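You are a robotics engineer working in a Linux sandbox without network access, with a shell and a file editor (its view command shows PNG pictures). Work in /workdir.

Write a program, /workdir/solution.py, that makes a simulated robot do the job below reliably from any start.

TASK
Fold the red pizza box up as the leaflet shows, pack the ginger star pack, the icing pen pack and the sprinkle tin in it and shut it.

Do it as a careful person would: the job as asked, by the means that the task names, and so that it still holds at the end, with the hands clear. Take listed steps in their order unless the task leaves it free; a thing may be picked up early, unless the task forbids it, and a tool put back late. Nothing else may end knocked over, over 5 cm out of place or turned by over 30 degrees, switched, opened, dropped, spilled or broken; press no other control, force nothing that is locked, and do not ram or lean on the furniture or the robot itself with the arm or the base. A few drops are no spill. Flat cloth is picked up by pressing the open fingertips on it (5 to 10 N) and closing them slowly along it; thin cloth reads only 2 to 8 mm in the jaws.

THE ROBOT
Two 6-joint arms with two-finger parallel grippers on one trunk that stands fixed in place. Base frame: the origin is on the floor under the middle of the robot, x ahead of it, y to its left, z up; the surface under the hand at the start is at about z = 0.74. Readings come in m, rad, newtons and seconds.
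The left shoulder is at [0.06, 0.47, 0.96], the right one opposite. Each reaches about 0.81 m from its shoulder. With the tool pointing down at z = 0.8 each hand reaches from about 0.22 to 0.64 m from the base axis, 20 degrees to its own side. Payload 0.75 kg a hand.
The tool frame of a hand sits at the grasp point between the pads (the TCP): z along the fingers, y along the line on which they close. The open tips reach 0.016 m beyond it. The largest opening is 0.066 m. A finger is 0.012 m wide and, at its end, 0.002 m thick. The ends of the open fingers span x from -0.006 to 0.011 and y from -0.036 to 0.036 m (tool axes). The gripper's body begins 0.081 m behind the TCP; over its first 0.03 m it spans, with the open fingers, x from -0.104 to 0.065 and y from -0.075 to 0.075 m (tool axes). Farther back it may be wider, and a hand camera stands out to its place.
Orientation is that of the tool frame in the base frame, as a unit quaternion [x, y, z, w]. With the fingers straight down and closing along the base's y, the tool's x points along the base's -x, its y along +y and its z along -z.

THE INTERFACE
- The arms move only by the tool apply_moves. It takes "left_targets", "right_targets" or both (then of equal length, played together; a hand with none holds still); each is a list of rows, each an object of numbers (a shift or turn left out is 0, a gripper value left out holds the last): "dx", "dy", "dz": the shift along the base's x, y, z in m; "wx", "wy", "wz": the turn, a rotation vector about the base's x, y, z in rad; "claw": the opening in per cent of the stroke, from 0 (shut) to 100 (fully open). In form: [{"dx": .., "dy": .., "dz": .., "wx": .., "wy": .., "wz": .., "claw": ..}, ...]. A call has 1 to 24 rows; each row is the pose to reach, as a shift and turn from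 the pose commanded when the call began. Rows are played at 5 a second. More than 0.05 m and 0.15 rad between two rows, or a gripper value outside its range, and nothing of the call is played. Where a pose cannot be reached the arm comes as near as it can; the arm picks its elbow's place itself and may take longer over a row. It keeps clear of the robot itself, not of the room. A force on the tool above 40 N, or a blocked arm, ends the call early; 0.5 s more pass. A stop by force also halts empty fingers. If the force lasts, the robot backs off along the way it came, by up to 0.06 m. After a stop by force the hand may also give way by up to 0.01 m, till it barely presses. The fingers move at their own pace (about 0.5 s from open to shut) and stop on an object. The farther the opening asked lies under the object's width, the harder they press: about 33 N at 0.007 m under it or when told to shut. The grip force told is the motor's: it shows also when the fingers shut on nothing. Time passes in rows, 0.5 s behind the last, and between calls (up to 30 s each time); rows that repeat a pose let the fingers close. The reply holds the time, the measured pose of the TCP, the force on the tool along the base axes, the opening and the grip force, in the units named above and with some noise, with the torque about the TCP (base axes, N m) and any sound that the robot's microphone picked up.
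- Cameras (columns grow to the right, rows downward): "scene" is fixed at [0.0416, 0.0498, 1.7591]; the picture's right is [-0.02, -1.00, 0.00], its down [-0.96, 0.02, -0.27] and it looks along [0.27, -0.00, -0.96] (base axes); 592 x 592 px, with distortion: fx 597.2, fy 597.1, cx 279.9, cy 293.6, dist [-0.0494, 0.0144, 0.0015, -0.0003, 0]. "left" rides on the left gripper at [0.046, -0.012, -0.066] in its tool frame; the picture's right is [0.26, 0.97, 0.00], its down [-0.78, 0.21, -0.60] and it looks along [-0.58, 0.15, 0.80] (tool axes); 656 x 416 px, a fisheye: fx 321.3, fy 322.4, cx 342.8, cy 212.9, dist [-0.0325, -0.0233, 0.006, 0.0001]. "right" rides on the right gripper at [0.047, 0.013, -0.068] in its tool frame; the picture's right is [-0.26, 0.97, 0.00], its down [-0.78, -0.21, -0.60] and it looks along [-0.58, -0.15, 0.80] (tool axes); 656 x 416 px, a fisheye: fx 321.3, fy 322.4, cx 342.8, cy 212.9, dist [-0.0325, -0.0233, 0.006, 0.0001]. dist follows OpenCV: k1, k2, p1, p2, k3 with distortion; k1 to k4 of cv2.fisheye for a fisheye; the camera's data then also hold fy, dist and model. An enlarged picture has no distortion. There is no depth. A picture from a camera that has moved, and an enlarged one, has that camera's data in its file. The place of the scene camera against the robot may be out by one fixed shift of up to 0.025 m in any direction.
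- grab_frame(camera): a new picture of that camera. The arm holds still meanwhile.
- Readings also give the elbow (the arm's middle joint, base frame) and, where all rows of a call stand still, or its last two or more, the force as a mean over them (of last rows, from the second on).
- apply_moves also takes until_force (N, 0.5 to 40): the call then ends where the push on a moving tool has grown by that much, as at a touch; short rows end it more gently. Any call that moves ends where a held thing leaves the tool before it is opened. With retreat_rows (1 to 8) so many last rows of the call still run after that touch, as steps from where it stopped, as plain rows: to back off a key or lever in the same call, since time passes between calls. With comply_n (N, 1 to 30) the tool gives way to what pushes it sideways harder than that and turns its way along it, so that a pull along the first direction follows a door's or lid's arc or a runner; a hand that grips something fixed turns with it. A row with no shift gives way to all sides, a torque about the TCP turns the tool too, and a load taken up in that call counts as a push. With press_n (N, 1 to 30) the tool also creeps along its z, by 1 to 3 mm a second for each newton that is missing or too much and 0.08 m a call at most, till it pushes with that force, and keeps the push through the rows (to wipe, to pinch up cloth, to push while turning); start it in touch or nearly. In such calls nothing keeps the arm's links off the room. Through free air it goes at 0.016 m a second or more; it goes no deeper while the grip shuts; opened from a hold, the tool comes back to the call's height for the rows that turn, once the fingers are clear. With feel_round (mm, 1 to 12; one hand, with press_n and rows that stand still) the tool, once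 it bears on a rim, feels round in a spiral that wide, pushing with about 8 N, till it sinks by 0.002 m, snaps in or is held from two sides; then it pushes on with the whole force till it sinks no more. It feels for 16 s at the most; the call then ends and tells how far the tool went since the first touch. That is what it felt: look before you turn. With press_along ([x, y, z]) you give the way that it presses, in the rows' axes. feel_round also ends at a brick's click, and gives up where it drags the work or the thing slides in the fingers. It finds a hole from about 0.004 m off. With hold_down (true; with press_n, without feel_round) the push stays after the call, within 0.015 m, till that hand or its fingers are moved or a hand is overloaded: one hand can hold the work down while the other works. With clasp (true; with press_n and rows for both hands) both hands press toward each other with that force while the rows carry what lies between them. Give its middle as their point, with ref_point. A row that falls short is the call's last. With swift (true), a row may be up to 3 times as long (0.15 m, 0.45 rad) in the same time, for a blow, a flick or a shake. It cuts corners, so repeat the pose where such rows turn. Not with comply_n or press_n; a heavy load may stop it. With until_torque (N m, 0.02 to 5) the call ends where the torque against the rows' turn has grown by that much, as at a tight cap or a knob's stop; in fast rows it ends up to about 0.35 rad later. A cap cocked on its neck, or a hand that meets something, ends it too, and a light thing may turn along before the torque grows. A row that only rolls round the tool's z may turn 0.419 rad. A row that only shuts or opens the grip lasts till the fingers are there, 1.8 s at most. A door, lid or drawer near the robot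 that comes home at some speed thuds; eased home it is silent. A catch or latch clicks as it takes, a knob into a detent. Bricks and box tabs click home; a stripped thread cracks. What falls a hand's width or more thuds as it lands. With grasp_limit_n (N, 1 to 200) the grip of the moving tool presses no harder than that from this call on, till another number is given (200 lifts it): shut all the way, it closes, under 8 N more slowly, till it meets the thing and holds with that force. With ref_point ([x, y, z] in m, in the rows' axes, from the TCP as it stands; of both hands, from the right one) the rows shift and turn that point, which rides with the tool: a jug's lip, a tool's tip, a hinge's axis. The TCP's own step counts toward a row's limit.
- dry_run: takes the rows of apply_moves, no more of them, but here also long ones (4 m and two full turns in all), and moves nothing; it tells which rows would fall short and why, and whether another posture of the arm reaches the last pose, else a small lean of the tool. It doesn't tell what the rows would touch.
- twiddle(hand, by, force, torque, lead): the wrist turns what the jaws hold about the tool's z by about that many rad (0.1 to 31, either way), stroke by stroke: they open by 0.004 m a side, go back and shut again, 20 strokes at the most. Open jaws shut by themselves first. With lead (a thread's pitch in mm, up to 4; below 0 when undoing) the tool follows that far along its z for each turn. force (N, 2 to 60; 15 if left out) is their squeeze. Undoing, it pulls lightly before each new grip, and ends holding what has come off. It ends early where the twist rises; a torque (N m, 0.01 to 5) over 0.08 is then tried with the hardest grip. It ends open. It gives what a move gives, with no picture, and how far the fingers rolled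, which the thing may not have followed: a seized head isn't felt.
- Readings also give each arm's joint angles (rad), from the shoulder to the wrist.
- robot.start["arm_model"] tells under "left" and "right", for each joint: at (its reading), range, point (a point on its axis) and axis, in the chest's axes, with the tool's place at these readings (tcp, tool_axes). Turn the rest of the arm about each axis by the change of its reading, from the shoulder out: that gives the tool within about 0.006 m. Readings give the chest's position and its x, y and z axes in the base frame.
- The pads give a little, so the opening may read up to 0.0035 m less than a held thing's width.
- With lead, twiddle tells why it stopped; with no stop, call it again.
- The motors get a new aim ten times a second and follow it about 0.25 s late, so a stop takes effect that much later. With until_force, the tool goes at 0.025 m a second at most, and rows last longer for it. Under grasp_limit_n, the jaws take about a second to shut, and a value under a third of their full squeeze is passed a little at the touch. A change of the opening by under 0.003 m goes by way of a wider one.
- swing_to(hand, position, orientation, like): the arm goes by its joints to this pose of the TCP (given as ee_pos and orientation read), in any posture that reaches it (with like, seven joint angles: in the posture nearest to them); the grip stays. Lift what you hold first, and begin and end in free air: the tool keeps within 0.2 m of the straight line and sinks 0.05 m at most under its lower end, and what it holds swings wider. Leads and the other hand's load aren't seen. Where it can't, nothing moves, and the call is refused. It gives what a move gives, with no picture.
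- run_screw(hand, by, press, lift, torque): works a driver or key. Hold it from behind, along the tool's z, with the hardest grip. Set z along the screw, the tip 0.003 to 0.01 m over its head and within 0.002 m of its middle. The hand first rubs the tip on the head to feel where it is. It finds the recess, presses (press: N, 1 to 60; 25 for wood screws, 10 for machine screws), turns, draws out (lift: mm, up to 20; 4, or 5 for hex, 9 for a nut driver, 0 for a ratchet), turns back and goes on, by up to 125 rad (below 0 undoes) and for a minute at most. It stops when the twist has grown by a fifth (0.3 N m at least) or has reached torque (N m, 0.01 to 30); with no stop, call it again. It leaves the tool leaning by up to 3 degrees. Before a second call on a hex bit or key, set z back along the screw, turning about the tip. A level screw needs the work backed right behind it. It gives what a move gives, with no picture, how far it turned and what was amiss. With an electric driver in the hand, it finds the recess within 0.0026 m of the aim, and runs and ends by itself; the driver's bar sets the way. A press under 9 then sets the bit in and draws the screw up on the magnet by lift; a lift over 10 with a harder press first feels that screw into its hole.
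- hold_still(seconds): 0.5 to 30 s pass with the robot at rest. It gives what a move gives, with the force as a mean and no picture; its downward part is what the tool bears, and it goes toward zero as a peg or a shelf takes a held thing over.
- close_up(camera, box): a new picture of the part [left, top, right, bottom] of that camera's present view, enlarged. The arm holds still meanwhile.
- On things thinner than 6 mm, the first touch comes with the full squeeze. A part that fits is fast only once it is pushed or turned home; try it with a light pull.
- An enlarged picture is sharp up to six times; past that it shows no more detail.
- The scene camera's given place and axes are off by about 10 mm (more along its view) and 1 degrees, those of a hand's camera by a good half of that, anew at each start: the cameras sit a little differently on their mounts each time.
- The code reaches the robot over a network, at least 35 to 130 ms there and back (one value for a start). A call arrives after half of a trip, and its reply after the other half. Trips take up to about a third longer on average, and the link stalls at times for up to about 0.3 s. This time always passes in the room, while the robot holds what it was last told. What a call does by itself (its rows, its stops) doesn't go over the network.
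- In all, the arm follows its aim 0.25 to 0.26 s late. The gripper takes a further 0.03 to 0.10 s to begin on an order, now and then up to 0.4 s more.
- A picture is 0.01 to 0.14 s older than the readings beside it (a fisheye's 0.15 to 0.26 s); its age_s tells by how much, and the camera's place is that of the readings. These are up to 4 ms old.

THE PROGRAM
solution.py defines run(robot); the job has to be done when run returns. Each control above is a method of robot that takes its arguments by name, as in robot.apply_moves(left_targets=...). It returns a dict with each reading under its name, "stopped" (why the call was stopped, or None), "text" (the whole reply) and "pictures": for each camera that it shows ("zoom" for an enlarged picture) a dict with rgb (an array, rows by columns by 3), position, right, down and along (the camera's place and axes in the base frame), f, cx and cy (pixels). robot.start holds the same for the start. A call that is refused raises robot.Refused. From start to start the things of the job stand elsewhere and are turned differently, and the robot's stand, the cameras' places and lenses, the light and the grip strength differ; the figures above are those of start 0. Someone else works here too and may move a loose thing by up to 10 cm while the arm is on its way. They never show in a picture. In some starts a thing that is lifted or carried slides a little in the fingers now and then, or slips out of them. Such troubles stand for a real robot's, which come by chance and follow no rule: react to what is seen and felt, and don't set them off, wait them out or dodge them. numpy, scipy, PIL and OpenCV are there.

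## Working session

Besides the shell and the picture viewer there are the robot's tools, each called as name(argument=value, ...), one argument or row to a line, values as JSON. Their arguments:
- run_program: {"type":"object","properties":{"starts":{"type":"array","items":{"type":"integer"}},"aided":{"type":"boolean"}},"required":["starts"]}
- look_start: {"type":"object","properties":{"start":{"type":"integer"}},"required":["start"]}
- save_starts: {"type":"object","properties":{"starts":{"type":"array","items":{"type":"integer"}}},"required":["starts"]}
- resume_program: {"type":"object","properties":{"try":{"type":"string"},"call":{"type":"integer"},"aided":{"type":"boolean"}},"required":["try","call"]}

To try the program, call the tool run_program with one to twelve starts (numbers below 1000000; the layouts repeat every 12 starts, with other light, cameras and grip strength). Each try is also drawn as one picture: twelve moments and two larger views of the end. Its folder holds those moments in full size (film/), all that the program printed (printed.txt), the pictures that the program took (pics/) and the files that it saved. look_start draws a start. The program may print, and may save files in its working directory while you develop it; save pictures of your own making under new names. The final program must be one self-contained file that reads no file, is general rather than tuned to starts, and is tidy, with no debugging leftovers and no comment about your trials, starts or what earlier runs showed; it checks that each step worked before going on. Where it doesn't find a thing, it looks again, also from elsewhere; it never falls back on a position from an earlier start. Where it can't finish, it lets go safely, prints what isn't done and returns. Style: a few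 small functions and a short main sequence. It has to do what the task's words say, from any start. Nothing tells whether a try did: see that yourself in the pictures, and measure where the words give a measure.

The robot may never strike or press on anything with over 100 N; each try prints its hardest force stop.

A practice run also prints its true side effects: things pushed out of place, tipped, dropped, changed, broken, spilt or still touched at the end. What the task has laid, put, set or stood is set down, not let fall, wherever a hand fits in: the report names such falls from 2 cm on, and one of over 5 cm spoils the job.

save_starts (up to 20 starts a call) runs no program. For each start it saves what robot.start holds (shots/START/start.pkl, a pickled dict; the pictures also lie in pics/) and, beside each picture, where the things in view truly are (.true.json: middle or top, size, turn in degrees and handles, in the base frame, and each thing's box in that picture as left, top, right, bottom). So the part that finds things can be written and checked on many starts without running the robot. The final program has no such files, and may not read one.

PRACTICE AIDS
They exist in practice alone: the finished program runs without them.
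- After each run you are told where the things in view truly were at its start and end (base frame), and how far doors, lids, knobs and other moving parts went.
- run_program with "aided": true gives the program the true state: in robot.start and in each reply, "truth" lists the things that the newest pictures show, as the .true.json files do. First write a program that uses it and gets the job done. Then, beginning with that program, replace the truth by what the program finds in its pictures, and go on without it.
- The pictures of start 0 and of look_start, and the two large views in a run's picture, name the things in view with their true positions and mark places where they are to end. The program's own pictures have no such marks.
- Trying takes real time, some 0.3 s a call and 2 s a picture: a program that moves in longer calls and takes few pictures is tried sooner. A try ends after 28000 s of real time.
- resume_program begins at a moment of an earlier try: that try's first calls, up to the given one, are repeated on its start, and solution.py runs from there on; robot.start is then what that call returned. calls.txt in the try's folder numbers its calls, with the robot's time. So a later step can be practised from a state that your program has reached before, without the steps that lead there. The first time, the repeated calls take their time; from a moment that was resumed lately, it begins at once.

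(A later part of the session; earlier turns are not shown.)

```bash
cd /workdir; cat parts/a_head.py parts/b_arm.py parts/c_box.py
```

```text
"""Fold the red pizza box, pack the three things into it and shut it."""
import re
from dataclasses import dataclass, field, replace
from itertools import cycle, product

import cv2
import numpy as np
from scipy.spatial.transform import Rotation

TABLE, CARD, JAWS = 0.74, 0.003, 0.066
EX, EY, EZ = np.eye(3)


class Failed(Exception):
    """A step could not be done."""


def vec(*values):
    return np.array(values, float)


def mm(*values):
    return vec(*values) / 1000


def unit(v):
    return v / np.linalg.norm(v, axis=-1, keepdims=True)


def rotation(v):
    return cv2.Rodrigues(np.asarray(v, float))[0]


def turn(axis, degrees):
    return rotation(axis * np.radians(degrees))


def rotvec(matrix):
    return Rotation.from_matrix(matrix).as_rotvec()


def axes(z, y):
    """The orientation with this z axis whose y axis is as near to y as can be."""
    z = unit(z)
    y = unit(y - z * (y @ z))
    return np.stack([np.cross(y, z), y, z], 1)


# ---------------------------------------------------------------- the arms

UPPER_ARM, FOREARM, HAND = vec(0.05955, 0, 0.3), 0.3, 0.2
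JOINT_LOW, JOINT_HIGH = vec(-2.0, -1.2, 0.5, -2.4, 0.2, -3.0), vec(2.0, 1.17, 2.8, 2.4, 2.1, 3.0)
JOINT_SLACK = vec(5.3, 11, 8.5, 3, 3, 4.7) / 1000
JOINT_STIFFNESS = vec(100, 240, 240, 30, 70, 15)
TIP, GAZE = mm(3.7, 0, 17), vec(-0.4, 0, 0.92)
BODY = np.array([[(-25, -78, -111), (25, 78, -81)], [(-110, -27, -130), (25, 27, -81)], [(25, -35, -111), (68, 35, -60)],
                 [(-35, -35, -240), (35, 35, -111)], [(-25, -27, -81), (25, 27, -50)], [(-13, -15, -50), (16, 15, -18)]]) / 1000
CORNERS = np.mgrid[:2, :2, :2].reshape(3, -1).T
LATTICE = np.mgrid[:4, :4, :4].reshape(3, -1).T / 3


def forward(q):
    """TCP, tool axes and joint axes (points, directions), from the shoulder."""
    base = rotation(EZ * q[0])
    elbow = base @ rotation(EY * q[1]) @ UPPER_ARM
    fore = base @ rotation(EY * (q[1] + q[2]))
    wrist = elbow + FOREARM * fore[:, 2]
    rolled = fore @ rotation(EZ * q[3])
    tool = rolled @ rotation(EY * q[4]) @ rotation(EZ * q[5])
    points = np.array([EZ * 0, EZ * 0, elbow, wrist, wrist, wrist])
    directions = np.array([EZ, base[:, 1], base[:, 1], fore[:, 2], rolled[:, 1], tool[:, 2]])
    return wrist + HAND * tool[:, 2], tool, points, directions


def inverse(tcp, tool):
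    """Joint angles for a TCP pose given from the shoulder, or None."""
    wrist, upper = tcp - HAND * tool[:, 2], np.linalg.norm(UPPER_ARM)
    cosine = (wrist @ wrist - upper ** 2 - FOREARM ** 2) / (2 * upper * FOREARM)
    if abs(cosine) >= 1:
        return None
    bend, crook = np.arccos(cosine), np.arctan2(UPPER_ARM[0], UPPER_ARM[2])
    swing = np.arctan2(wrist[1], wrist[0])
    lift = np.arctan2(np.hypot(*wrist[:2]), wrist[2]) - np.arctan2(FOREARM * np.sin(bend), upper + FOREARM * cosine)
    rest = (rotation(EZ * swing) @ rotation(EY * (lift + bend))).T @ tool
    return vec(swing, lift - crook, bend + crook, np.arctan2(rest[1, 2], rest[0, 2]),
               np.arccos(np.clip(rest[2, 2], -1, 1)), np.arctan2(rest[2, 1], -rest[2, 0]))


@dataclass
class Aim:
    """A pose of the hand: `point` is the fingertip on the tool's +y or -y side (finger = 1, -1)
    or the middle between the tips (0), and `push` is the force to exert there."""
    point: np.ndarray
    tool: np.ndarray
    gap: float = JAWS
    finger: int = 0
    push: np.ndarray = field(default_factory=lambda: np.zeros(3))
    squeeze: float = 0.0
    rows: int = 1

    def tip(self, finger=0):
        return self.point + self.tool[:, 1] * (finger - self.finger) * self.gap / 2

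    def blocks(self):
        """The hand without its fingertips, as blocks along the tool's axes from the middle between the tips."""
        blocks = BODY - TIP
        blocks[-2:, :, 1] += vec(-0.5, 0.5) * self.gap
        return blocks

    def hull(self, spread=CORNERS):
        low, high = self.blocks()[:, :, None].transpose(1, 0, 2, 3)
        return self.tip() + (low + (high - low) * spread).reshape(-1, 3) @ self.tool.T

    def distance(self, points):
        low, high = self.blocks()[:, :, None].transpose(1, 0, 2, 3)
        local = (points - self.tip()) @ self.tool
        return np.maximum(low - local, local - high).max(-1).min(initial=1)

    def shifted(self, by, **changes):
        return replace(self, point=self.point + by, **changes)


def between(start, end):
    """The aims, one a row, that lead from one aim to another. The jaws go in steps of over 3 mm."""
    point, twist = start.tip(end.finger), rotvec(end.tool @ start.tool.T)
    need = max(np.linalg.norm(end.point - point) / 0.025, np.linalg.norm(twist) / 0.09)
    rows = max(end.rows, int(np.ceil(need + np.linalg.norm(end.push - start.push) / 12)))
    steps = max(int(abs(end.gap - end.squeeze - start.gap + start.squeeze) / 0.0033), 1)
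    times = np.arange(1, rows + 1) / rows
    return [Aim(point + (end.point - point) * t, rotation(twist * t) @ start.tool,
                start.gap + (end.gap - start.gap) * jaws, end.finger, start.push + (end.push - start.push) * t,
                start.squeeze + (end.squeeze - start.squeeze) * jaws)
            for t, jaws in zip(times, np.round(times * steps) / steps)]


class Arm:
    """One arm with its camera. `error` holds the joints' offsets and the shifts and turns of
    the shoulder and of the camera's mount."""

    def __init__(self, robot, name):
        self.robot, self.name, self.side = robot, name, 1 if name == "left" else -1
        self.shoulder = vec(0.06, 0.47 * self.side, 0.96)
        self.error, self.mask, self.obstacles = np.zeros(18), None, np.zeros((0, 3))
        self.other, self.watching, self.clicks = None, False, 0
        self.reading, picture = robot.start, robot.start["pictures"][name]
        tcp, tool = self.read_pose()
        self.mount = tool.T @ (picture["position"] - tcp), tool.T @ picture_axes(picture)
        self.restart()

    def read_pose(self):
        return vec(*self.reading[self.name + "_ee_pos"]), \
            Rotation.from_quat(self.reading[self.name + "_orientation"]).as_matrix()

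    def read_joints(self):
        tcp, tool = self.read_pose()
        q = inverse(tcp - self.shoulder, tool)
        if q is None:
            q = vec(*self.reading[self.name + "_joint angles"])[[0, 1, 3, 4, 5, 6]]
            q[[0, 3, 5]] *= -self.side
        return q

    def gap(self):
        return self.reading[self.name + "_grip_width"]

    def grip(self):
        return self.reading[self.name + "_gripper_force"]

    def true_pose(self, q, error=None):
        error = self.error if error is None else error
        tcp, tool = forward(q + error[:6])[:2]
        lean = rotation(error[9:12])
        return self.shoulder + error[6:9] + lean @ tcp, lean @ tool

    def camera(self, q, error=None):
        error = self.error if error is None else error
        tcp, tool = self.true_pose(q, error)
        return tcp + tool @ (self.mount[0] + error[12:15]), tool @ rotation(error[15:]) @ self.mount[1]

    def now(self):
        tcp, tool = self.true_pose(self.read_joints())
        return Aim(tcp + tool @ TIP, tool, min(self.gap(), JAWS))

    def joints(self, aim):
        """The joint readings at which the hand truly is at this aim, or None."""
        back = rotation(-self.error[9:12])
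        q = inverse(back @ (aim.tip() - aim.tool @ TIP - self.shoulder - self.error[6:9]), back @ aim.tool)
        return None if q is None else q - self.error[:6]

    def comfort(self, *aims, avoid=np.zeros((0, 3)), floor=-9):
        """How well the aims keep off the joints' ends, the table, the robot's plate, the obstacles and
        the points to avoid (1 is ample). The reckoning ends once it is below `floor`."""
        worst, last = 1.2, None
        for aim in aims:
            q = self.joints(aim)
            if q is None or last is not None and np.abs(q - last).max() > 2:
                return -9
            worst, last = min(worst, np.min([q - JOINT_LOW, JOINT_HIGH - q]) / 0.3), q
        for aim in aims:
            if worst < floor:
                break
            hull = aim.hull()
            room = [np.min(hull[:, 2]) - TABLE, np.maximum(hull[:, 0] - 0.19, hull[:, 2] - 0.84).min(),
                    aim.distance(self.obstacles), aim.distance(avoid)]
            worst = min(worst, min(room) / 0.015)
        return worst

    def restart(self):
        """Take the measured pose as the aim, as the robot does after a stop."""
        self.aim, self.q, self.lead = self.now(), self.read_joints(), np.zeros(6)
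        self.command = self.command_for(self.aim)

    def command_for(self, aim):
        """The pose to command: ahead of the joints by their friction and their give under weight and push."""
        tcp, _, points, directions = forward(self.q)
        torque = np.cross(directions, aim.point - self.shoulder - points) @ aim.push
        for place, weight, joints in ((points[2], 7.5, 2), (points[3], 5.8, 3), (tcp, 1.4, 6)):
            torque[:joints] += weight * np.cross(directions, place - points)[:joints, 2]
        tcp, tool = forward(self.q + self.lead + torque / JOINT_STIFFNESS)[:2]
        return tcp + self.shoulder, tool

    def advance(self, aim):
        q = self.joints(aim)
        if q is None:
            raise Failed(f"the {self.name} arm cannot reach {aim.point.round(3)}")
        self.lead = np.clip(self.lead + 6 * (q - self.q), -JOINT_SLACK, JOINT_SLACK)
        self.aim, self.q = aim, q
        self.command = self.command_for(aim)

    def move(self, *aims, press=0, **options):
        """Pass through the aims, pressing down with this force. False if the robot stopped on the way
        for another reason than that something slid from the jaws."""
        if press:
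            options.update(press_n=press, press_along=[0, 0, -1])
        path = [step for start, end in zip((self.aim,) + aims, aims) for step in between(start, end)]
        while path:
            rows, (start, start_tool) = [], self.command
            for aim in path[:24]:
                self.advance(aim)
                (tcp, tool), claw = self.command, np.clip(100 * (aim.gap - aim.squeeze) / JAWS, 0, 100)
                values = [*(tcp - start), *rotvec(tool @ start_tool.T), claw]
                rows.append(dict(zip(("dx", "dy", "dz", "wx", "wy", "wz", "claw"), map(float, values))))
            try:
                self.reading = self.robot.apply_moves(**{self.name + "_targets": rows}, **options)
            except self.robot.Refused:
                self.reading = self.robot.hold_still(seconds=0.5)
                self.restart()
                return False
            self.clicks += str(self.reading.get("heard")).count("click")
            slip = re.search(r"row (\d+).*left the tool", self.reading["stopped"] or "")
            if slip: NOTE(("slip", slip[1], len(rows)))
            if self.reading["stopped"] or any("out of reach" in key for key in self.reading):
                self.restart()
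                if not slip:
                    return False
            path = path[int(slip[1]) if slip else 24:]
            if slip and path:
                path = between(self.aim, path[0]) + path[1:]
        return True

    def settle(self, aim, tolerance=0.001):
        """Go to an aim in free air and trim away what the soft joints leave over. False if something is in the way."""
        trimmed = np.zeros(6)
        for _ in range(5):
            if not self.move(aim):
                return False
            miss, off = np.clip(self.q - self.read_joints(), -0.04, 0.04), np.linalg.norm(self.now().point - aim.tip())
            self.trim(aim, miss)
            trimmed += miss
            if off < tolerance and np.abs(miss).max() < 6 * tolerance:
                break
            self.lead = np.where(np.abs(miss) > 0.001, np.sign(miss) * JOINT_SLACK, self.lead)
        if off > tolerance + 0.003:
            self.trim(aim, -np.clip(trimmed, -0.06, 0.06))
        return off <= tolerance + 0.003

    def trim(self, aim, miss):
        self.q = self.q - miss
        self.command = self.command_for(aim)

    def insist(self, aim, most):
        """Push harder, up to this force, till the hand has got to the aim."""
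        way, force = unit(aim.push), np.linalg.norm(aim.push)
        while self.move(replace(aim, push=way * force, rows=3)):
            lag = (aim.tip() - self.now().point) @ way
            NOTE("insist %.0f" % force)
            if lag < 0.0015 or force >= most:
                return True
            force = min(force + np.clip(1200 * lag, 2, 6), most)
        return False

    def travel(self, aim, height, tolerance=0.001):
        """Go to the aim by the joints, with the whole hand at least at this height on the way."""
        def raised(a):
            lowest = min(a.hull()[:, 2].min(), a.tip(1)[2], a.tip(-1)[2])
            return a.shifted(EZ * max(height - lowest, 0), push=EZ * 0, squeeze=a.squeeze, rows=1)

        self.watching = False
        if self.other.watching and self.other.aim.distance(aim.hull(LATTICE)) < 0.1:
            self.other.park()
        start, end = raised(self.aim), raised(aim)
        first, last = self.joints(start), self.joints(end)
        if first is None or last is None:
            raise Failed(f"the {self.name} arm finds no way to {aim.point.round(3)}")
        count, way = int(np.abs(last - first).max() / 0.15) + 1, [start]
        for t in np.arange(1, count) / count:
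            tcp, tool = self.true_pose(first + (last - first) * t)
            way.append(raised(replace(end, point=tcp + tool @ TIP, tool=tool, finger=0)))
        return self.move(*way, end) and self.settle(aim, tolerance)

    def park(self, height=TABLE + 0.15):
        aim = Aim(vec(0.3, 0.4 * self.side, 0.98), axes(-EZ, EY))
        if np.linalg.norm(self.aim.tip() - aim.point) > 0.02:
            self.travel(aim, height, 0.05)

    def stances(self, target, leans):
        """Orientations of the tool that lean away from the shoulder by these angles, the least first."""
        out = unit((target - self.shoulder) * vec(1, 1, 0))
        for lean in leans:
            for heading in (0, -45, 45) if lean else (0,):
                pointing = turn(turn(EZ, heading) @ np.cross(out, EZ), lean) @ -EZ
                yield from (axes(pointing, turn(EZ, roll) @ out) for roll in range(0, 360, 45))

    def gaze(self, eye, target, jaws):
        """The aim that has the camera at the eye and the target just beyond the fingertips."""
        tool = axes(target - eye, jaws) @ axes(GAZE, EY).T
        return Aim(eye + tool @ (TIP - self.mount[0]), tool)

    def look(self):
        """A new view. The joints creep at rest, so their angles are taken from the picture's own data."""
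        picture = self.robot.grab_frame(camera=self.name)["pictures"][self.name]
        tool = picture_axes(picture) @ self.mount[1].T
        q = inverse(picture["position"] - tool @ self.mount[0] - self.shoulder, tool)
        return View(picture, self, self.read_joints() if q is None else q)


def choose(options, avoid=np.zeros((0, 3)), least=-0.5):
    """The first of the options (arm, aims, ...) that is quite comfortable, or else the best."""
    best, most = None, least
    for option in options:
        comfort = option[0].comfort(*option[1], avoid=avoid, floor=most)
        if comfort > most + 0.05:
            best, most = option, comfort
        if most >= 0.8:
            break
    NOTE(("c", round(most, 1)))
    if best is None:
        raise Failed("the hands cannot get there")
    return best

# ---------------------------------------------------------------- the box
# Blank coordinates in mm: x across the box, y toward its front wall, the origin in the middle of its floor.

class Panel:
    """A convex piece of card that turns about a crease of its parent."""

    def __init__(self, parent, corners, pivot=(0, 0), axis=(0, 0)):
        self.parent, self.pivot, self.axis = parent, mm(*pivot, 0), vec(*axis, 0)
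        self.corners = np.array([mm(x, y, 0) for x, y in corners])
        sides = np.roll(self.corners, -1, 0) - self.corners
        outward = unit(np.cross(sides, EZ))
        outward *= np.sign(outward[0] @ (self.corners[0] - self.corners.mean(0)))
        self.planes = np.vstack([EZ, -EZ, outward])
        self.offsets = np.r_[CARD / 2, CARD / 2, (outward * self.corners).sum(1)]
        rim = [(corner + side * (i + 0.5) / count, out) for corner, side, out in zip(self.corners, sides, outward)
               for count in [int(np.linalg.norm(side) / 0.004)] for i in range(count)]
        self.rim, self.rim_normals = np.array(rim).transpose(1, 0, 2)
        self.outline = (self.corners[:, None] + sides[:, None] * np.arange(4)[:, None] / 4).reshape(-1, 3)

    def covers(self, points):
        return (points @ self.planes.T < self.offsets).all(1)

    def mark_cuts(self, panels):
        """Tell the cut rims, which are brown, from the creases, which are red like the faces."""
        self.cut = ~np.any([panel.covers(self.rim + self.rim_normals * 0.0004) for panel in panels], 0)
        self.red = (self.rim_normals @ self.planes.T > 0.999).T @ (self.cut - 0.5) <= 0


def cut_blank():
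    def across(*half):
        return list(half) + [(-x, y) for x, y in half[::-1]]

    panels = {
        "floor": Panel(None, across((81.5, 86.6), (81.5, -86.5))),
        "front": Panel("floor", across((83, 139.5), (83, 94), (81.5, 86.6)), (0, 86.6), (1, 0)),
        "top": Panel("front", across((78.6, 146.6), (79, 139.5)), (0, 139.5), (1, 0)),
        "inner": Panel("top", across((75.2, 196.3), (78.6, 146.6)), (0, 146.6), (1, 0)),
        "back": Panel("floor", across((81.5, -86.5), (81.5, -139.5)), (0, -86.5), (-1, 0)),
        "lid": Panel("back", across((77.3, -139.5), (77.3, -302.7)), (0, -139.5), (-1, 0)),
        "flap": Panel("lid", across((72, -302.7), (60, -347)), (0, -302.7), (-1, 0))}
    for s in (1, -1):
        def own(*corners):
            return [(s * x, y) for x, y in corners]

        side = ("side", s)
        panels[side] = Panel("floor", own((81.5, 83.2), (134.7, 83.2), (134.7, -83.2), (81.5, -83.2)),
                             (81.5 * s, 0), (0, -s))
        for e in (1, -1):
            ear = own((84.3, 83.2 * e), (84.3, 142.3 * e), (122.5, 142.3 * e), (132.8, 122 * e), (132.8, 83.2 * e))
            panels["ear", s, e] = Panel(side, ear, (0, 83.2 * e), (e, 0))
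        wing = own((77.3, -146.5), (85, -148.5), (94.5, -155), (101.5, -162.5), (112, -178.5), (121.3, -195),
                   (121.3, -277.5), (77.3, -296))
        panels["wing", s] = Panel("lid", wing, (77.3 * s, 0), (0, -s))
        panels["tab", s] = Panel("inner", own((27, 196.3), (30, 199.6), (60.7, 199.6), (63.3, 196.3)))
    for panel in panels.values():
        panel.mark_cuts(panels.values())
    return panels


PANELS = cut_blank()


@dataclass
class Box:
    """Where the floor lies (x, y, yaw) and how far each crease is folded (degrees)."""
    pose: np.ndarray
    angles: dict = field(default_factory=dict)

    def frames(self):
        """For each panel, the turn and shift from blank coordinates to the base frame."""
        out = {"floor": (rotation(EZ * self.pose[2]), vec(*self.pose[:2], TABLE + CARD / 2))}
        for name, panel in list(PANELS.items())[1:]:
            spin, shift = out[panel.parent]
            fold = turn(panel.axis, self.angles.get(name, 0))
            out[name] = spin @ fold, shift + spin @ (panel.pivot - fold @ panel.pivot)
        return out

    def bent(self, angles):
        return Box(self.pose, {**self.angles, **angles})

    def rims(self):
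        """Points on the rims of the panels that stand up from the table."""
        points = np.vstack([PANELS[name].rim[::3] @ spin.T + shift for name, (spin, shift) in self.frames().items()])
        return points[points[:, 2] > TABLE + 0.01]

    def way(self, x, y, z=0):
        return rotation(EZ * self.pose[2]) @ vec(x, y, z)

    def at(self, x, y, z=0):
        """The point x, y mm from the floor's middle and z mm over the table."""
        return vec(*self.pose[:2], TABLE) + self.way(x, y, z) / 1000

    def plan(self, points):
        """The blank coordinates (x, y) of points of the base frame."""
        return 1000 * (points[..., :2] - self.pose[:2]) @ rotation(EZ * self.pose[2])[:2, :2]

    def ground(self, point):
        """The height of the table or the box's floor under the point."""
        return TABLE + CARD * (np.abs(self.plan(point)).max() < 85)


def cast(frames, eye, points):
    """For the rays from the eye through the points: the first panel met (-1 for none) and whether on a red face."""
    nearest, which, face = np.full(len(points), np.inf), np.full(len(points), -1), np.zeros(len(points), bool)
    for index, (name, panel) in enumerate(PANELS.items()):
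        spin, shift = frames[name]
        planes = panel.planes @ spin.T
        rate = (points - eye) @ planes.T + 1e-12
        reach = (panel.offsets - planes @ (eye - shift)) / rate
        entries = np.where(rate < 0, reach, -np.inf)
        entry = entries.max(1)
        hit = (entry < np.where(rate > 0, reach, np.inf).min(1)) & (entry > 0) & (entry < nearest)
        nearest[hit], which[hit], face[hit] = entry[hit], index, panel.red[entries.argmax(1)[hit]]
    return which, face
```

```bash
cd /workdir; cat parts/d_see.py parts/e_calibrate.py parts/f_fold.py
```

```text
# ---------------------------------------------------------------- seeing

def picture_axes(picture):
    left, _, right = np.linalg.svd(np.array([picture["right"], picture["down"], picture["along"]], float).T)
    return left @ right


def sample(image, pixels):
    flat = pixels.reshape(-1, 1, 2).astype(np.float32)
    parts = [cv2.remap(image, flat[i:i + 30000], None, cv2.INTER_LINEAR) for i in range(0, len(flat), 30000)]
    return np.concatenate(parts).reshape(pixels.shape[:-1] + image.shape[2:])


class View:
    """A picture of a hand's fisheye camera and the joint readings at which it was taken."""

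    def __init__(self, picture, arm, q):
        self.arm, self.q, self.rgb = arm, q, np.asarray(picture["rgb"])
        self.focal, self.centre = vec(picture["f"], picture["fy"]), vec(picture["cx"], picture["cy"])
        self.lens = np.r_[np.asarray(picture["dist"], float)[3::-1], 1]
        smooth = cv2.GaussianBlur(self.rgb.astype(np.float32), (0, 0), 0.7)
        self.redness = smooth @ vec(1, -2, 1).astype(np.float32) / (smooth.sum(-1) + 20)

    def camera(self):
        return self.arm.camera(self.q)

    def project(self, points, camera=None):
        eye, spin = camera or self.camera()
        local = (points - eye) @ spin
        off = np.hypot(local[..., 0], local[..., 1]) + 1e-9
        angle = np.minimum(np.arctan2(off, local[..., 2]), 1.5)
        return self.centre + self.focal * local[..., :2] * (angle * np.polyval(self.lens, angle ** 2) / off)[..., None]

    def sees(self, pixels):
        return sample(self.arm.mask, pixels) > 0.99

    def normals(self, points, along, outward, camera=None):
        """Pixels of edge points, their outward normals in the picture, and pixels per metre outward."""
        pixels = self.project(points, camera)
        tangent = self.project(points + along * 1e-4, camera) - pixels + 1e-12
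        normals = unit(tangent @ np.array([[0, 1], [-1, 0]]))
        scale = ((self.project(points + outward * 1e-4, camera) - pixels) * normals).sum(1) / 1e-4
        return pixels, normals * np.where(scale < 0, -1, 1)[:, None], np.abs(scale) + 1e-6


def find_steps(image, pixels, normals, reach):
    """Where the image drops most steeply along each normal, and by how much."""
    offsets = np.arange(-reach - 1.5, reach + 1.6, 0.5)
    profile = sample(image, pixels[:, None] + normals[:, None] * offsets[:, None])
    drop = profile[:, :-4] - profile[:, 4:]
    best, each = drop[:, 1:-1].argmax(1) + 1, np.arange(len(pixels))
    before, peak, after = (drop[each, best + k] for k in (-1, 0, 1))
    shift = np.clip((after - before) / (2 * np.maximum(2 * peak - before - after, 1e-6)), -1, 1)
    return pixels + normals * (offsets[best + 2] + shift / 2)[:, None], peak


class Edges:
    """The rims of the box that a view should show as red against not red, and where it does show them."""

    def __init__(self, view, box, reach):
        self.view, self.pieces = view, []
        frames, eye = box.frames(), view.camera()[0]
        local, owner, points, along, outward = [], [], [], [], []
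        for index, (name, panel) in enumerate(PANELS.items()):
            spin, shift = frames[name]
            local.append(panel.rim + EZ * np.sign(spin[:, 2] @ (eye - spin @ panel.rim[0] - shift)) * CARD / 2)
            owner.append(np.full(len(panel.rim), index))
            points.append(local[-1] @ spin.T + shift)
            outward.append(panel.rim_normals @ spin.T)
            along.append(np.cross(outward[-1], spin[:, 2]))
        local, owner, points, along, outward = map(np.concatenate, (local, owner, points, along, outward))
        pixels, normals, scale = view.normals(points, along, outward)
        step = outward * (2 / scale)[:, None]
        which, face = cast(frames, eye, points - step)
        shown = (which == owner) & face & ~cast(frames, eye, points + step)[1] & view.sees(pixels)
        found, drop = find_steps(view.redness, pixels, normals, reach)
        good = shown & (drop > 0.05) & view.sees(found)
        self.expected = np.bincount(owner[shown], minlength=len(PANELS))
        self.local, self.owner, self.found, self.normals = local[good], owner[good], found[good], normals[good]

    def misses(self, frames, camera):
        """How many pixels each rim point lies from the edge found for it."""
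        spins, shifts = (np.array(part)[self.owner] for part in zip(*frames.values()))
        points = np.einsum("nij,nj->ni", spins, self.local) + shifts
        return ((self.view.project(points, camera) - self.found) * self.normals).sum(1)


def fit(misses, x, expected, spread, noise):
    """Least squares that gives little weight to misses far beyond the noise, with a prior on x."""
    for _ in range(5):
        now = misses(x)
        slopes = np.array([misses(x + step) - now for step in np.diag(spread * 1e-3)]) * 1e3
        weighted = slopes / (noise ** 2 + now ** 2)
        x = x - spread * np.linalg.solve(weighted @ slopes.T + np.eye(len(x)), weighted @ now + (x - expected) / spread)
    return x



class Match:
    """How well a state of the box explains the red and the thin cut edges in a view."""

    def __init__(self, view):
        self.view, self.camera = view, view.camera()
        self.red = cv2.pyrDown(np.clip(view.redness / 0.06 - 2, -1, 1) * view.arm.mask)
        dips = cv2.morphologyEx(view.redness, cv2.MORPH_BLACKHAT, np.ones((7, 7)))
        self.lines = cv2.GaussianBlur(np.clip(dips / 0.12 - 0.3, 0, 1), (0, 0), 1) - 0.15 * (view.redness > 0.2)

    def shape(self, frames, names=PANELS):
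        canvas = np.zeros(self.red.shape, np.uint8)
        outlines = [PANELS[name].outline @ frames[name][0].T + frames[name][1] for name in names]
        pixels = np.round(self.view.project(np.vstack(outlines), self.camera) * 8).astype(np.int32)
        for polygon in np.split(pixels, np.cumsum([len(outline) for outline in outlines[:-1]])):
            cv2.fillPoly(canvas, [polygon], 1, shift=4)
        return canvas

    def area(self, frames, heed=1):
        return 4 * np.sum(self.red * self.shape(frames) * heed)

    def cuts(self, frames, names):
        eye, points, owner = self.camera[0], [], []
        for name in names:
            panel, (spin, shift) = PANELS[name], frames[name]
            rim = panel.rim @ spin.T + shift
            facing = (unit(eye - rim) * (panel.rim_normals @ spin.T)).sum(1) > 0.3
            points.append(rim[panel.cut & facing])
            owner += [list(PANELS).index(name)] * len(points[-1])
        points = np.vstack(points + [eye + EZ])
        pixels = self.view.project(points, self.camera)
        shown = (cast(frames, eye, points)[0] == owner + [-2]) & self.view.sees(pixels)
        return 25 * sample(self.lines, pixels)[shown].sum()


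def climb(score, x, steps, halvings):
    """Go uphill along the axes of x in ever shorter steps."""
    best = score(x)
    while halvings >= 0:
        before = best
        for step in np.diag(steps):
            for sign in (1, -1):
                while (value := score(x + sign * step)) > best:
                    x, best = x + sign * step, value
        if best == before:
            steps, halvings = steps / 2, halvings - 1
    return x


def find_place(matches, box, states, moving, reach):
    """Slide the box onto the red, paying no heed to where its moving panels could be."""
    middle, heeds = mm(0, -60, 0), []
    for match in matches:
        swept = sum((match.shape(box.bent(state).frames(), moving) > 0 for state in states if moving), 0 * match.red)
        heeds.append(cv2.dilate(swept, np.ones((9, 9))) == 0)

    def placed(x):
        return Box(x - vec(*(rotation(EZ * x[2]) @ middle)[:2], 0), box.angles)

    def overlap(x):
        frames = placed(x).frames()
        return sum(match.area(frames, heed) for match, heed in zip(matches, heeds))

    return placed(climb(overlap, vec(*box.at(*middle * 1000)[:2], box.pose[2]), reach * vec(1, 1, 4), np.log2(reach / 0.001)))


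def search_box(views, box, loose):
    """Roughly: where the box has slid to and how far the loose creases are folded now."""
    matches, moving, step = [Match(view) for view in views], list(loose), (0, 3, 9, 18)[len(loose)]
    for name, panel in PANELS.items():
        moving += [name] * (panel.parent in moving and name not in moving)
    states = [dict(zip(loose, angles)) for angles in product(np.arange(0, 100, step or 100), repeat=len(loose))]

    def likeness(angles):
        frames = box.bent(dict(zip(loose, angles))).frames()
        return sum(match.area(frames) + match.cuts(frames, moving) for match in matches)

    for reach in (0.016, 0.008):
        box = find_place(matches, box, states[::3], moving, reach)
    best = max((vec(*state.values()) for state in states), key=likeness)
    return box.bent(dict(zip(loose, climb(likeness, best, np.full(len(loose), step / 2), 1))))


def fit_box(views, box):
    """Fit the place and all folded creases to the edges. Also returns the share of the edges that agree."""
    names, cameras = list(box.angles), [view.camera() for view in views]
    x = first = np.r_[box.pose, list(box.angles.values())]

    def misses(x):
        frames = Box(x[:3], dict(zip(names, x[3:]))).frames()
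        return np.concatenate([e.misses(frames, camera) for e, camera in zip(edges, cameras)])

    for reach in (8, 4, 2.5):
        edges = [Edges(view, box, reach) for view in views]
        x = fit(misses, x, first, np.r_[0.004, 0.004, 0.02, np.full(len(names), 2.0)], max(reach / 4, 0.8))
        box = Box(x[:3], dict(zip(names, x[3:])))
    return box, np.sum(np.abs(misses(x)) < 1.5) / (sum(e.expected.sum() for e in edges) + 1)

# ---------------------------------------------------------------- finding the blank and calibrating the arms

ERROR_SPREAD = np.r_[[0.02] * 3, [0.04] * 3, [0.006] * 3, [0.012] * 3, [0.006] * 3, [0.008] * 3]
CELL = 0.004
GROUND = np.stack(np.broadcast_arrays(np.arange(0.05, 0.9, CELL)[:, None], np.arange(-0.9, 0.7, CELL), TABLE), -1)


def finger_outline(s):
    """Points, tangents and outward directions of the outline of an open finger's end, in tool axes."""
    lines = [((8.5, 34.5, 16), (13.8, 44.8, -9), (1, 1, 0)), ((8.5, 33, 16), (-1.1, 32.9, 15.7), (0, -1, 1)),
             ((-1.1, 32.9, 15.7), (-13.3, 36, -19.3), (-1, 0, 0))]
    rows = [(a + (b - a) * t, unit(b - a), out) for a, b, out in np.array(lines) * vec(1, s, 1) / 1000
            for t in np.linspace(0.15, 0.9, 10)]
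    return np.array(rows).transpose(1, 0, 2)


def mounted(arm, error):
    return arm.mount[0] + error[12:15], rotation(error[15:]) @ arm.mount[1]


def find_fingers(arm, views):
    """Mask the fingers, which stay dark in all views, and return the misfit of their outline as a function."""
    view, value = views[0], np.max([v.rgb.max(-1) for v in views], 0).astype(np.float32)
    dark = -np.log(cv2.GaussianBlur(value, (0, 0), 0.7) + 40)
    free = (value > 0.5 * np.percentile(value, 70)).astype(np.uint8)
    arm.mask = cv2.erode(free, np.ones((9, 9)), borderValue=0).astype(np.float32)
    shifts, found, normals = np.mgrid[-60:61:2, -60:61:2].reshape(2, -1).T[:, None], [], []
    for s in (1, -1):
        pixels, out, _ = view.normals(*finger_outline(s), mounted(arm, np.zeros(18)))
        steps = sample(dark, pixels - 3 * out + shifts) - sample(dark, pixels + 3 * out + shifts)
        found.append(find_steps(dark, pixels + shifts[np.clip(steps, -0.3, 0.3).mean(1).argmax()], out, 8)[0])
        normals.append(out)
    points = np.vstack([finger_outline(s)[0] for s in (1, -1)])
    return lambda error: ((view.project(points, mounted(arm, error)) - np.vstack(found)) * np.vstack(normals)).sum(1)


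def locate_blank(views):
    """Match the flat blank's shape to the red on the table."""
    evidence = np.zeros(GROUND.shape[:2], np.float32)
    for view in views:
        pixels = view.project(GROUND)
        evidence += view.sees(pixels) * np.where(sample(view.redness, pixels) > 0.15, 1, -1)
    evidence, best = np.pad(np.sign(evidence), 100), (0, None)
    for yaw in np.radians(np.arange(-180, 180, 3)):
        shape = np.zeros((201, 201), np.uint8)
        for panel in PANELS.values():
            corners = (panel.corners @ rotation(EZ * yaw).T)[:, 1::-1] / CELL + 100
            cv2.fillPoly(shape, [np.round(corners).astype(np.int32)], 1)
        pattern = 2.0 * shape - cv2.dilate(shape, np.ones((13, 13)))
        score = cv2.matchTemplate(evidence, pattern.astype(np.float32), cv2.TM_CCORR) / np.abs(pattern).sum()
        if score.max() > best[0]:
            best = score.max(), Box(vec(*GROUND[np.unravel_index(score.argmax(), score.shape)][:2], yaw))
    return best[1] if best[0] > 0.5 else None


def fit_arm(arm, views, box, reaches, box_spread):
    """Find the arm's errors and the flat blank's place that explain all views. Returns the median miss in pixels."""
    fingers, first = find_fingers(arm, views), box.pose.copy()

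    def misses(x):
        frames = Box(x[18:]).frames()
        return np.concatenate([e.misses(frames, arm.camera(e.view.q, x[:18])) for e in edges] + [fingers(x[:18])] * 3)

    for reach in reaches:
        edges, noise = [Edges(view, box, reach) for view in views], max(reach / 4, 1)
        x = fit(misses, np.r_[arm.error, box.pose], np.r_[np.zeros(18), first],
                np.r_[ERROR_SPREAD, box_spread * vec(1, 1, 3)], noise)
        arm.error, box.pose = x[:18], x[18:]
    return np.median(np.abs(misses(x)))


def glance(arm, target, heading, lean, distance):
    """The aim from which the camera sees the target. The heading of its gaze (degrees) and the tool's lean
    (outward, sideways) count from the line between shoulder and target."""
    out = unit((target - arm.shoulder) * vec(1, 1, 0))
    tool = axes(lean[0] * out + lean[1] * np.cross(EZ, out) - EZ, turn(EZ, 90 + heading) @ out)
    return Aim(target + tool @ (TIP - arm.mount[0] - distance * GAZE), tool)


def outlook(arm, box, shift=(0, 0, 0)):
    """The aim from which an arm watches the whole box."""
    middle, eye = vec(*box.pose[:2], TABLE), mm(0, 190, 280) if arm.side > 0 else mm(-60, -250, 280)
    return arm.gaze(middle + eye + mm(*shift), middle + mm(40, -60, 0), -arm.side * EX)


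def survey(arm):
    """Look over the table from high up until the blank is found."""
    views = []
    for y, lean in ((0.12, 0.4), (0.28, 0.1), (0.42, -0.2)):
        arm.travel(Aim(vec(0.3, y * arm.side, 1.06), axes(vec(-0.2, -lean * arm.side, -1), EY)), 0, 0.01)
        views.append(arm.look())
        find_fingers(arm, views)
        box = len(views) > 1 and locate_blank(views)
        if box:
            return box, views
    raise Failed("the flat box was not found")


def calibrate(arm, box, views, box_spread):
    """Look at the flat blank in many postures and fit the arm's errors to it."""
    fit_arm(arm, views, box, (40, 25, 12, 6), 4 * box_spread)
    aims = [glance(arm, box.at(0, y if arm.side < 0 else 30 - 0.7 * y), -heading * arm.side, (out, aside * arm.side), distance)
            for y, heading, (out, aside), distance in CALIBRATION_LOOKS]
    for aim in aims + [outlook(arm, box)]:
        if arm.comfort(aim) > 0.3 and arm.travel(aim, TABLE + 0.08, 0.01):
            views.append(arm.look())
    if fit_arm(arm, views, box, (25, 12, 6, 3, 3), box_spread) > 0.8:
        raise Failed(f"the {arm.name} arm could not be calibrated")


CALIBRATION_LOOKS = [(-160, 0, (0, 0), 0.32), (-160, 60, (0.2, 0.4), 0.28), (-120, 100, (0, -0.3), 0.3),
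                     (-60, 60, (0.4, 0), 0.28), (60, 50, (0.3, 0), 0.3), (60, 0, (0.6, -0.4), 0.3),
                     (0, -50, (0.5, 0.4), 0.3), (-100, -90, (0.2, 0), 0.28), (-160, -40, (0, -0.4), 0.26),
                     (-100, 20, (0, 0), 0.24)]



# ---------------------------------------------------------------- folding with one hand

PAD_SLOPE, CLAW_STEP, HOLD, LEAN, DRAW = 0.09, 0.0034, 18, 42, 0.015
FLAPS = {"flap": (44.3, (0, 30, -30)), **{("side", s): (53.2, (0, -30, 30, -60, 60)) for s in (1, -1)},
         **{("wing", s): (44, (-236, -260, -212)) for s in (1, -1)}}


class Flap:
    """A flap and the hand that folds it. The inner fingertip holds the card down `back` metres inside the
    crease, the hand leans about that tip, and the outer finger moves the flap."""

    def __init__(self, arms, box, name):
        panel, (length, places) = PANELS[name], FLAPS[name]
        self.name, self.angle, self.length = name, box.angles.get(name, 0), length / 1000
        self.out, self.width, self.back = box.way(*np.cross(EZ, panel.axis)), self.underside(self.angle).real.max(), 0.007
        options = []
        for along in places:
            self.origin = box.at(*(panel.pivot * 1000 + np.abs(panel.axis) * along + EZ * CARD * 1000))
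            for self.finger in (1, -1):
                aims = [self.aim(lean, 0.055) for lean in (-3, 10, 25, LEAN)]
                options += [(arm, aims, self.origin, self.finger) for arm in arms]
        self.arm, _, self.origin, self.finger = choose(options, box.bent({name: 0}).rims())

    def aim(self, lean, gap, push=0, **more):
        cos, sin = np.cos(np.radians(lean)), np.sin(np.radians(lean))
        tool = axes(sin * self.out - cos * EZ, -self.finger * (cos * self.out + sin * EZ))
        return Aim(self.origin - self.out * self.back, tool, gap, self.finger, -push * (EZ + 0.2 * self.out), **more)

    def underside(self, angle):
        """The flap's lower face at this angle, as complex numbers: outward from the crease, and up."""
        way = np.exp(1j * np.radians(angle))
        return np.linspace(0, self.length, 200) * way - 0.5j * CARD * (1 + way)

    def gap(self, angle, lean):
        """The opening at which the outer finger touches the flap at this angle."""
        seen = (self.underside(angle) + self.back) * np.exp(-1j * np.radians(lean))
        return (seen.real - PAD_SLOPE * seen.imag)[seen.imag >= min(0, seen.imag.max())].max()

    def press(self, *aims):
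        return self.arm.move(*aims, press=HOLD)

    def straddle(self, gap):
        """Come down with the outer finger clear of the flap's edge and press the inner one on the card."""
        above, height = self.aim(-3, gap).shifted(EZ * 0.005), self.underside(self.angle).imag.max() + 0.015
        need = self.back + self.width + 0.006 if height > 0.02 else gap
        clear = above.shifted(self.out * max(need - JAWS, 0), gap=min(max(need, gap + CLAW_STEP * (need > gap)), JAWS))
        self.arm.travel(clear.shifted(EZ * height), TABLE + max(height, 0.075), 0.01)
        landed = self.arm.move(clear, above) and self.arm.settle(above) and \
            self.arm.move(self.aim(-3, gap), self.aim(-3, gap, HOLD)) and self.press(self.aim(-3, gap, HOLD, rows=2))
        self.find_tip()
        return landed

    def find_tip(self):
        self.back = (self.origin - self.arm.now().tip(self.finger)) @ self.out

    def leave(self, *aims):
        last = replace(aims[-1] if aims else self.arm.aim, push=EZ * 0, rows=1)
        for _ in range(3):
            if self.arm.move(*aims, last, last.shifted(0.03 * (EZ - last.tool[:, 2]))):
                break
            aims, last = (), self.arm.aim.shifted(EZ * 0.005, gap=JAWS, rows=3)

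    def pinch(self):
        """Lift a low flap: squeeze it between its edge and the crease and lean the hand."""
        arm, low = self.arm, self.angle < 4
        self.back = 0.008 + 0.0001 * self.angle
        wide = min(self.gap(self.angle, -3) + (0.003 if low else 0.002), JAWS)
        going = self.straddle(wide)
        for squeeze in 0.0025 + wide - self.gap(self.angle, -3) + CLAW_STEP * np.arange(3):
            if going and arm.grip() < (8 if low else 4):
                going = self.press(replace(arm.aim, squeeze=max(squeeze, CLAW_STEP), rows=2))
                NOTE("closed", self)
        if not going:
            return self.leave()
        claw, first = arm.aim.gap - arm.aim.squeeze, arm.gap()
        self.find_tip()
        path = []
        for lean in np.linspace(-1, LEAN, 24):
            shrink = max(self.back, 0) * (np.cos(np.radians(self.angle)) - np.cos(np.radians(self.angle + 1.1 * lean + 3)))
            held = claw - CLAW_STEP * np.floor(shrink / CLAW_STEP + 0.45)
            path.append(self.aim(lean, first - shrink, HOLD, squeeze=first - shrink - held).shifted(-self.out * DRAW * lean / LEAN))
        going = self.press(*path)
        NOTE("leant", self)
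        self.find_tip()
        self.leave(*[self.aim(22, first, 12, squeeze=0.002, rows=4), self.aim(17, wide + 0.002, 3, rows=3)] * going)

    def bend(self, target, dwell=0):
        """Fold a raised flap over, as far toward the target as one stroke can, and hold it there so many seconds."""
        self.back = min(JAWS + 0.003 - self.width, 0.85 * self.length)
        wide, lean = min(self.back + self.width + 0.012, JAWS), 38
        if not self.straddle(wide):
            return self.leave()
        limit = lean + 80
        if self.back > 0.016:
            limit = lean + 90 + np.degrees(np.arcsin(self.back * np.cos(np.radians(lean + 5)) / self.length))
        upright = self.aim(-3, min(self.gap(min(target - 40, 72), -3), wide), HOLD, rows=6)
        leaning = self.aim(lean, self.gap(min(target, lean + 72), lean), HOLD, rows=10)
        over = self.aim(lean, self.gap(min(target, limit), lean), HOLD, rows=6)
        going = self.press(upright, leaning, over)
        NOTE(("over", round(limit)), self)
        if going and dwell and limit > target:
            going = self.press(replace(over, rows=round(5 * dwell)))
            NOTE("dwelt", self)
        back = [replace(over, push=-EZ * 8, rows=2), replace(leaning, push=-EZ * 6, rows=6), self.aim(10, wide, 4, rows=5)]
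        self.leave(*back * going)


def raise_flap(arms, box, name):
    """One stroke on a flap. Card springs back by two fifths, so it is folded far beyond upright."""
    flap = Flap(arms, box, name)
    if flap.angle < 30:
        flap.pinch()
    else:
        flap.bend(155, 0 if name == "flap" else 8)
```

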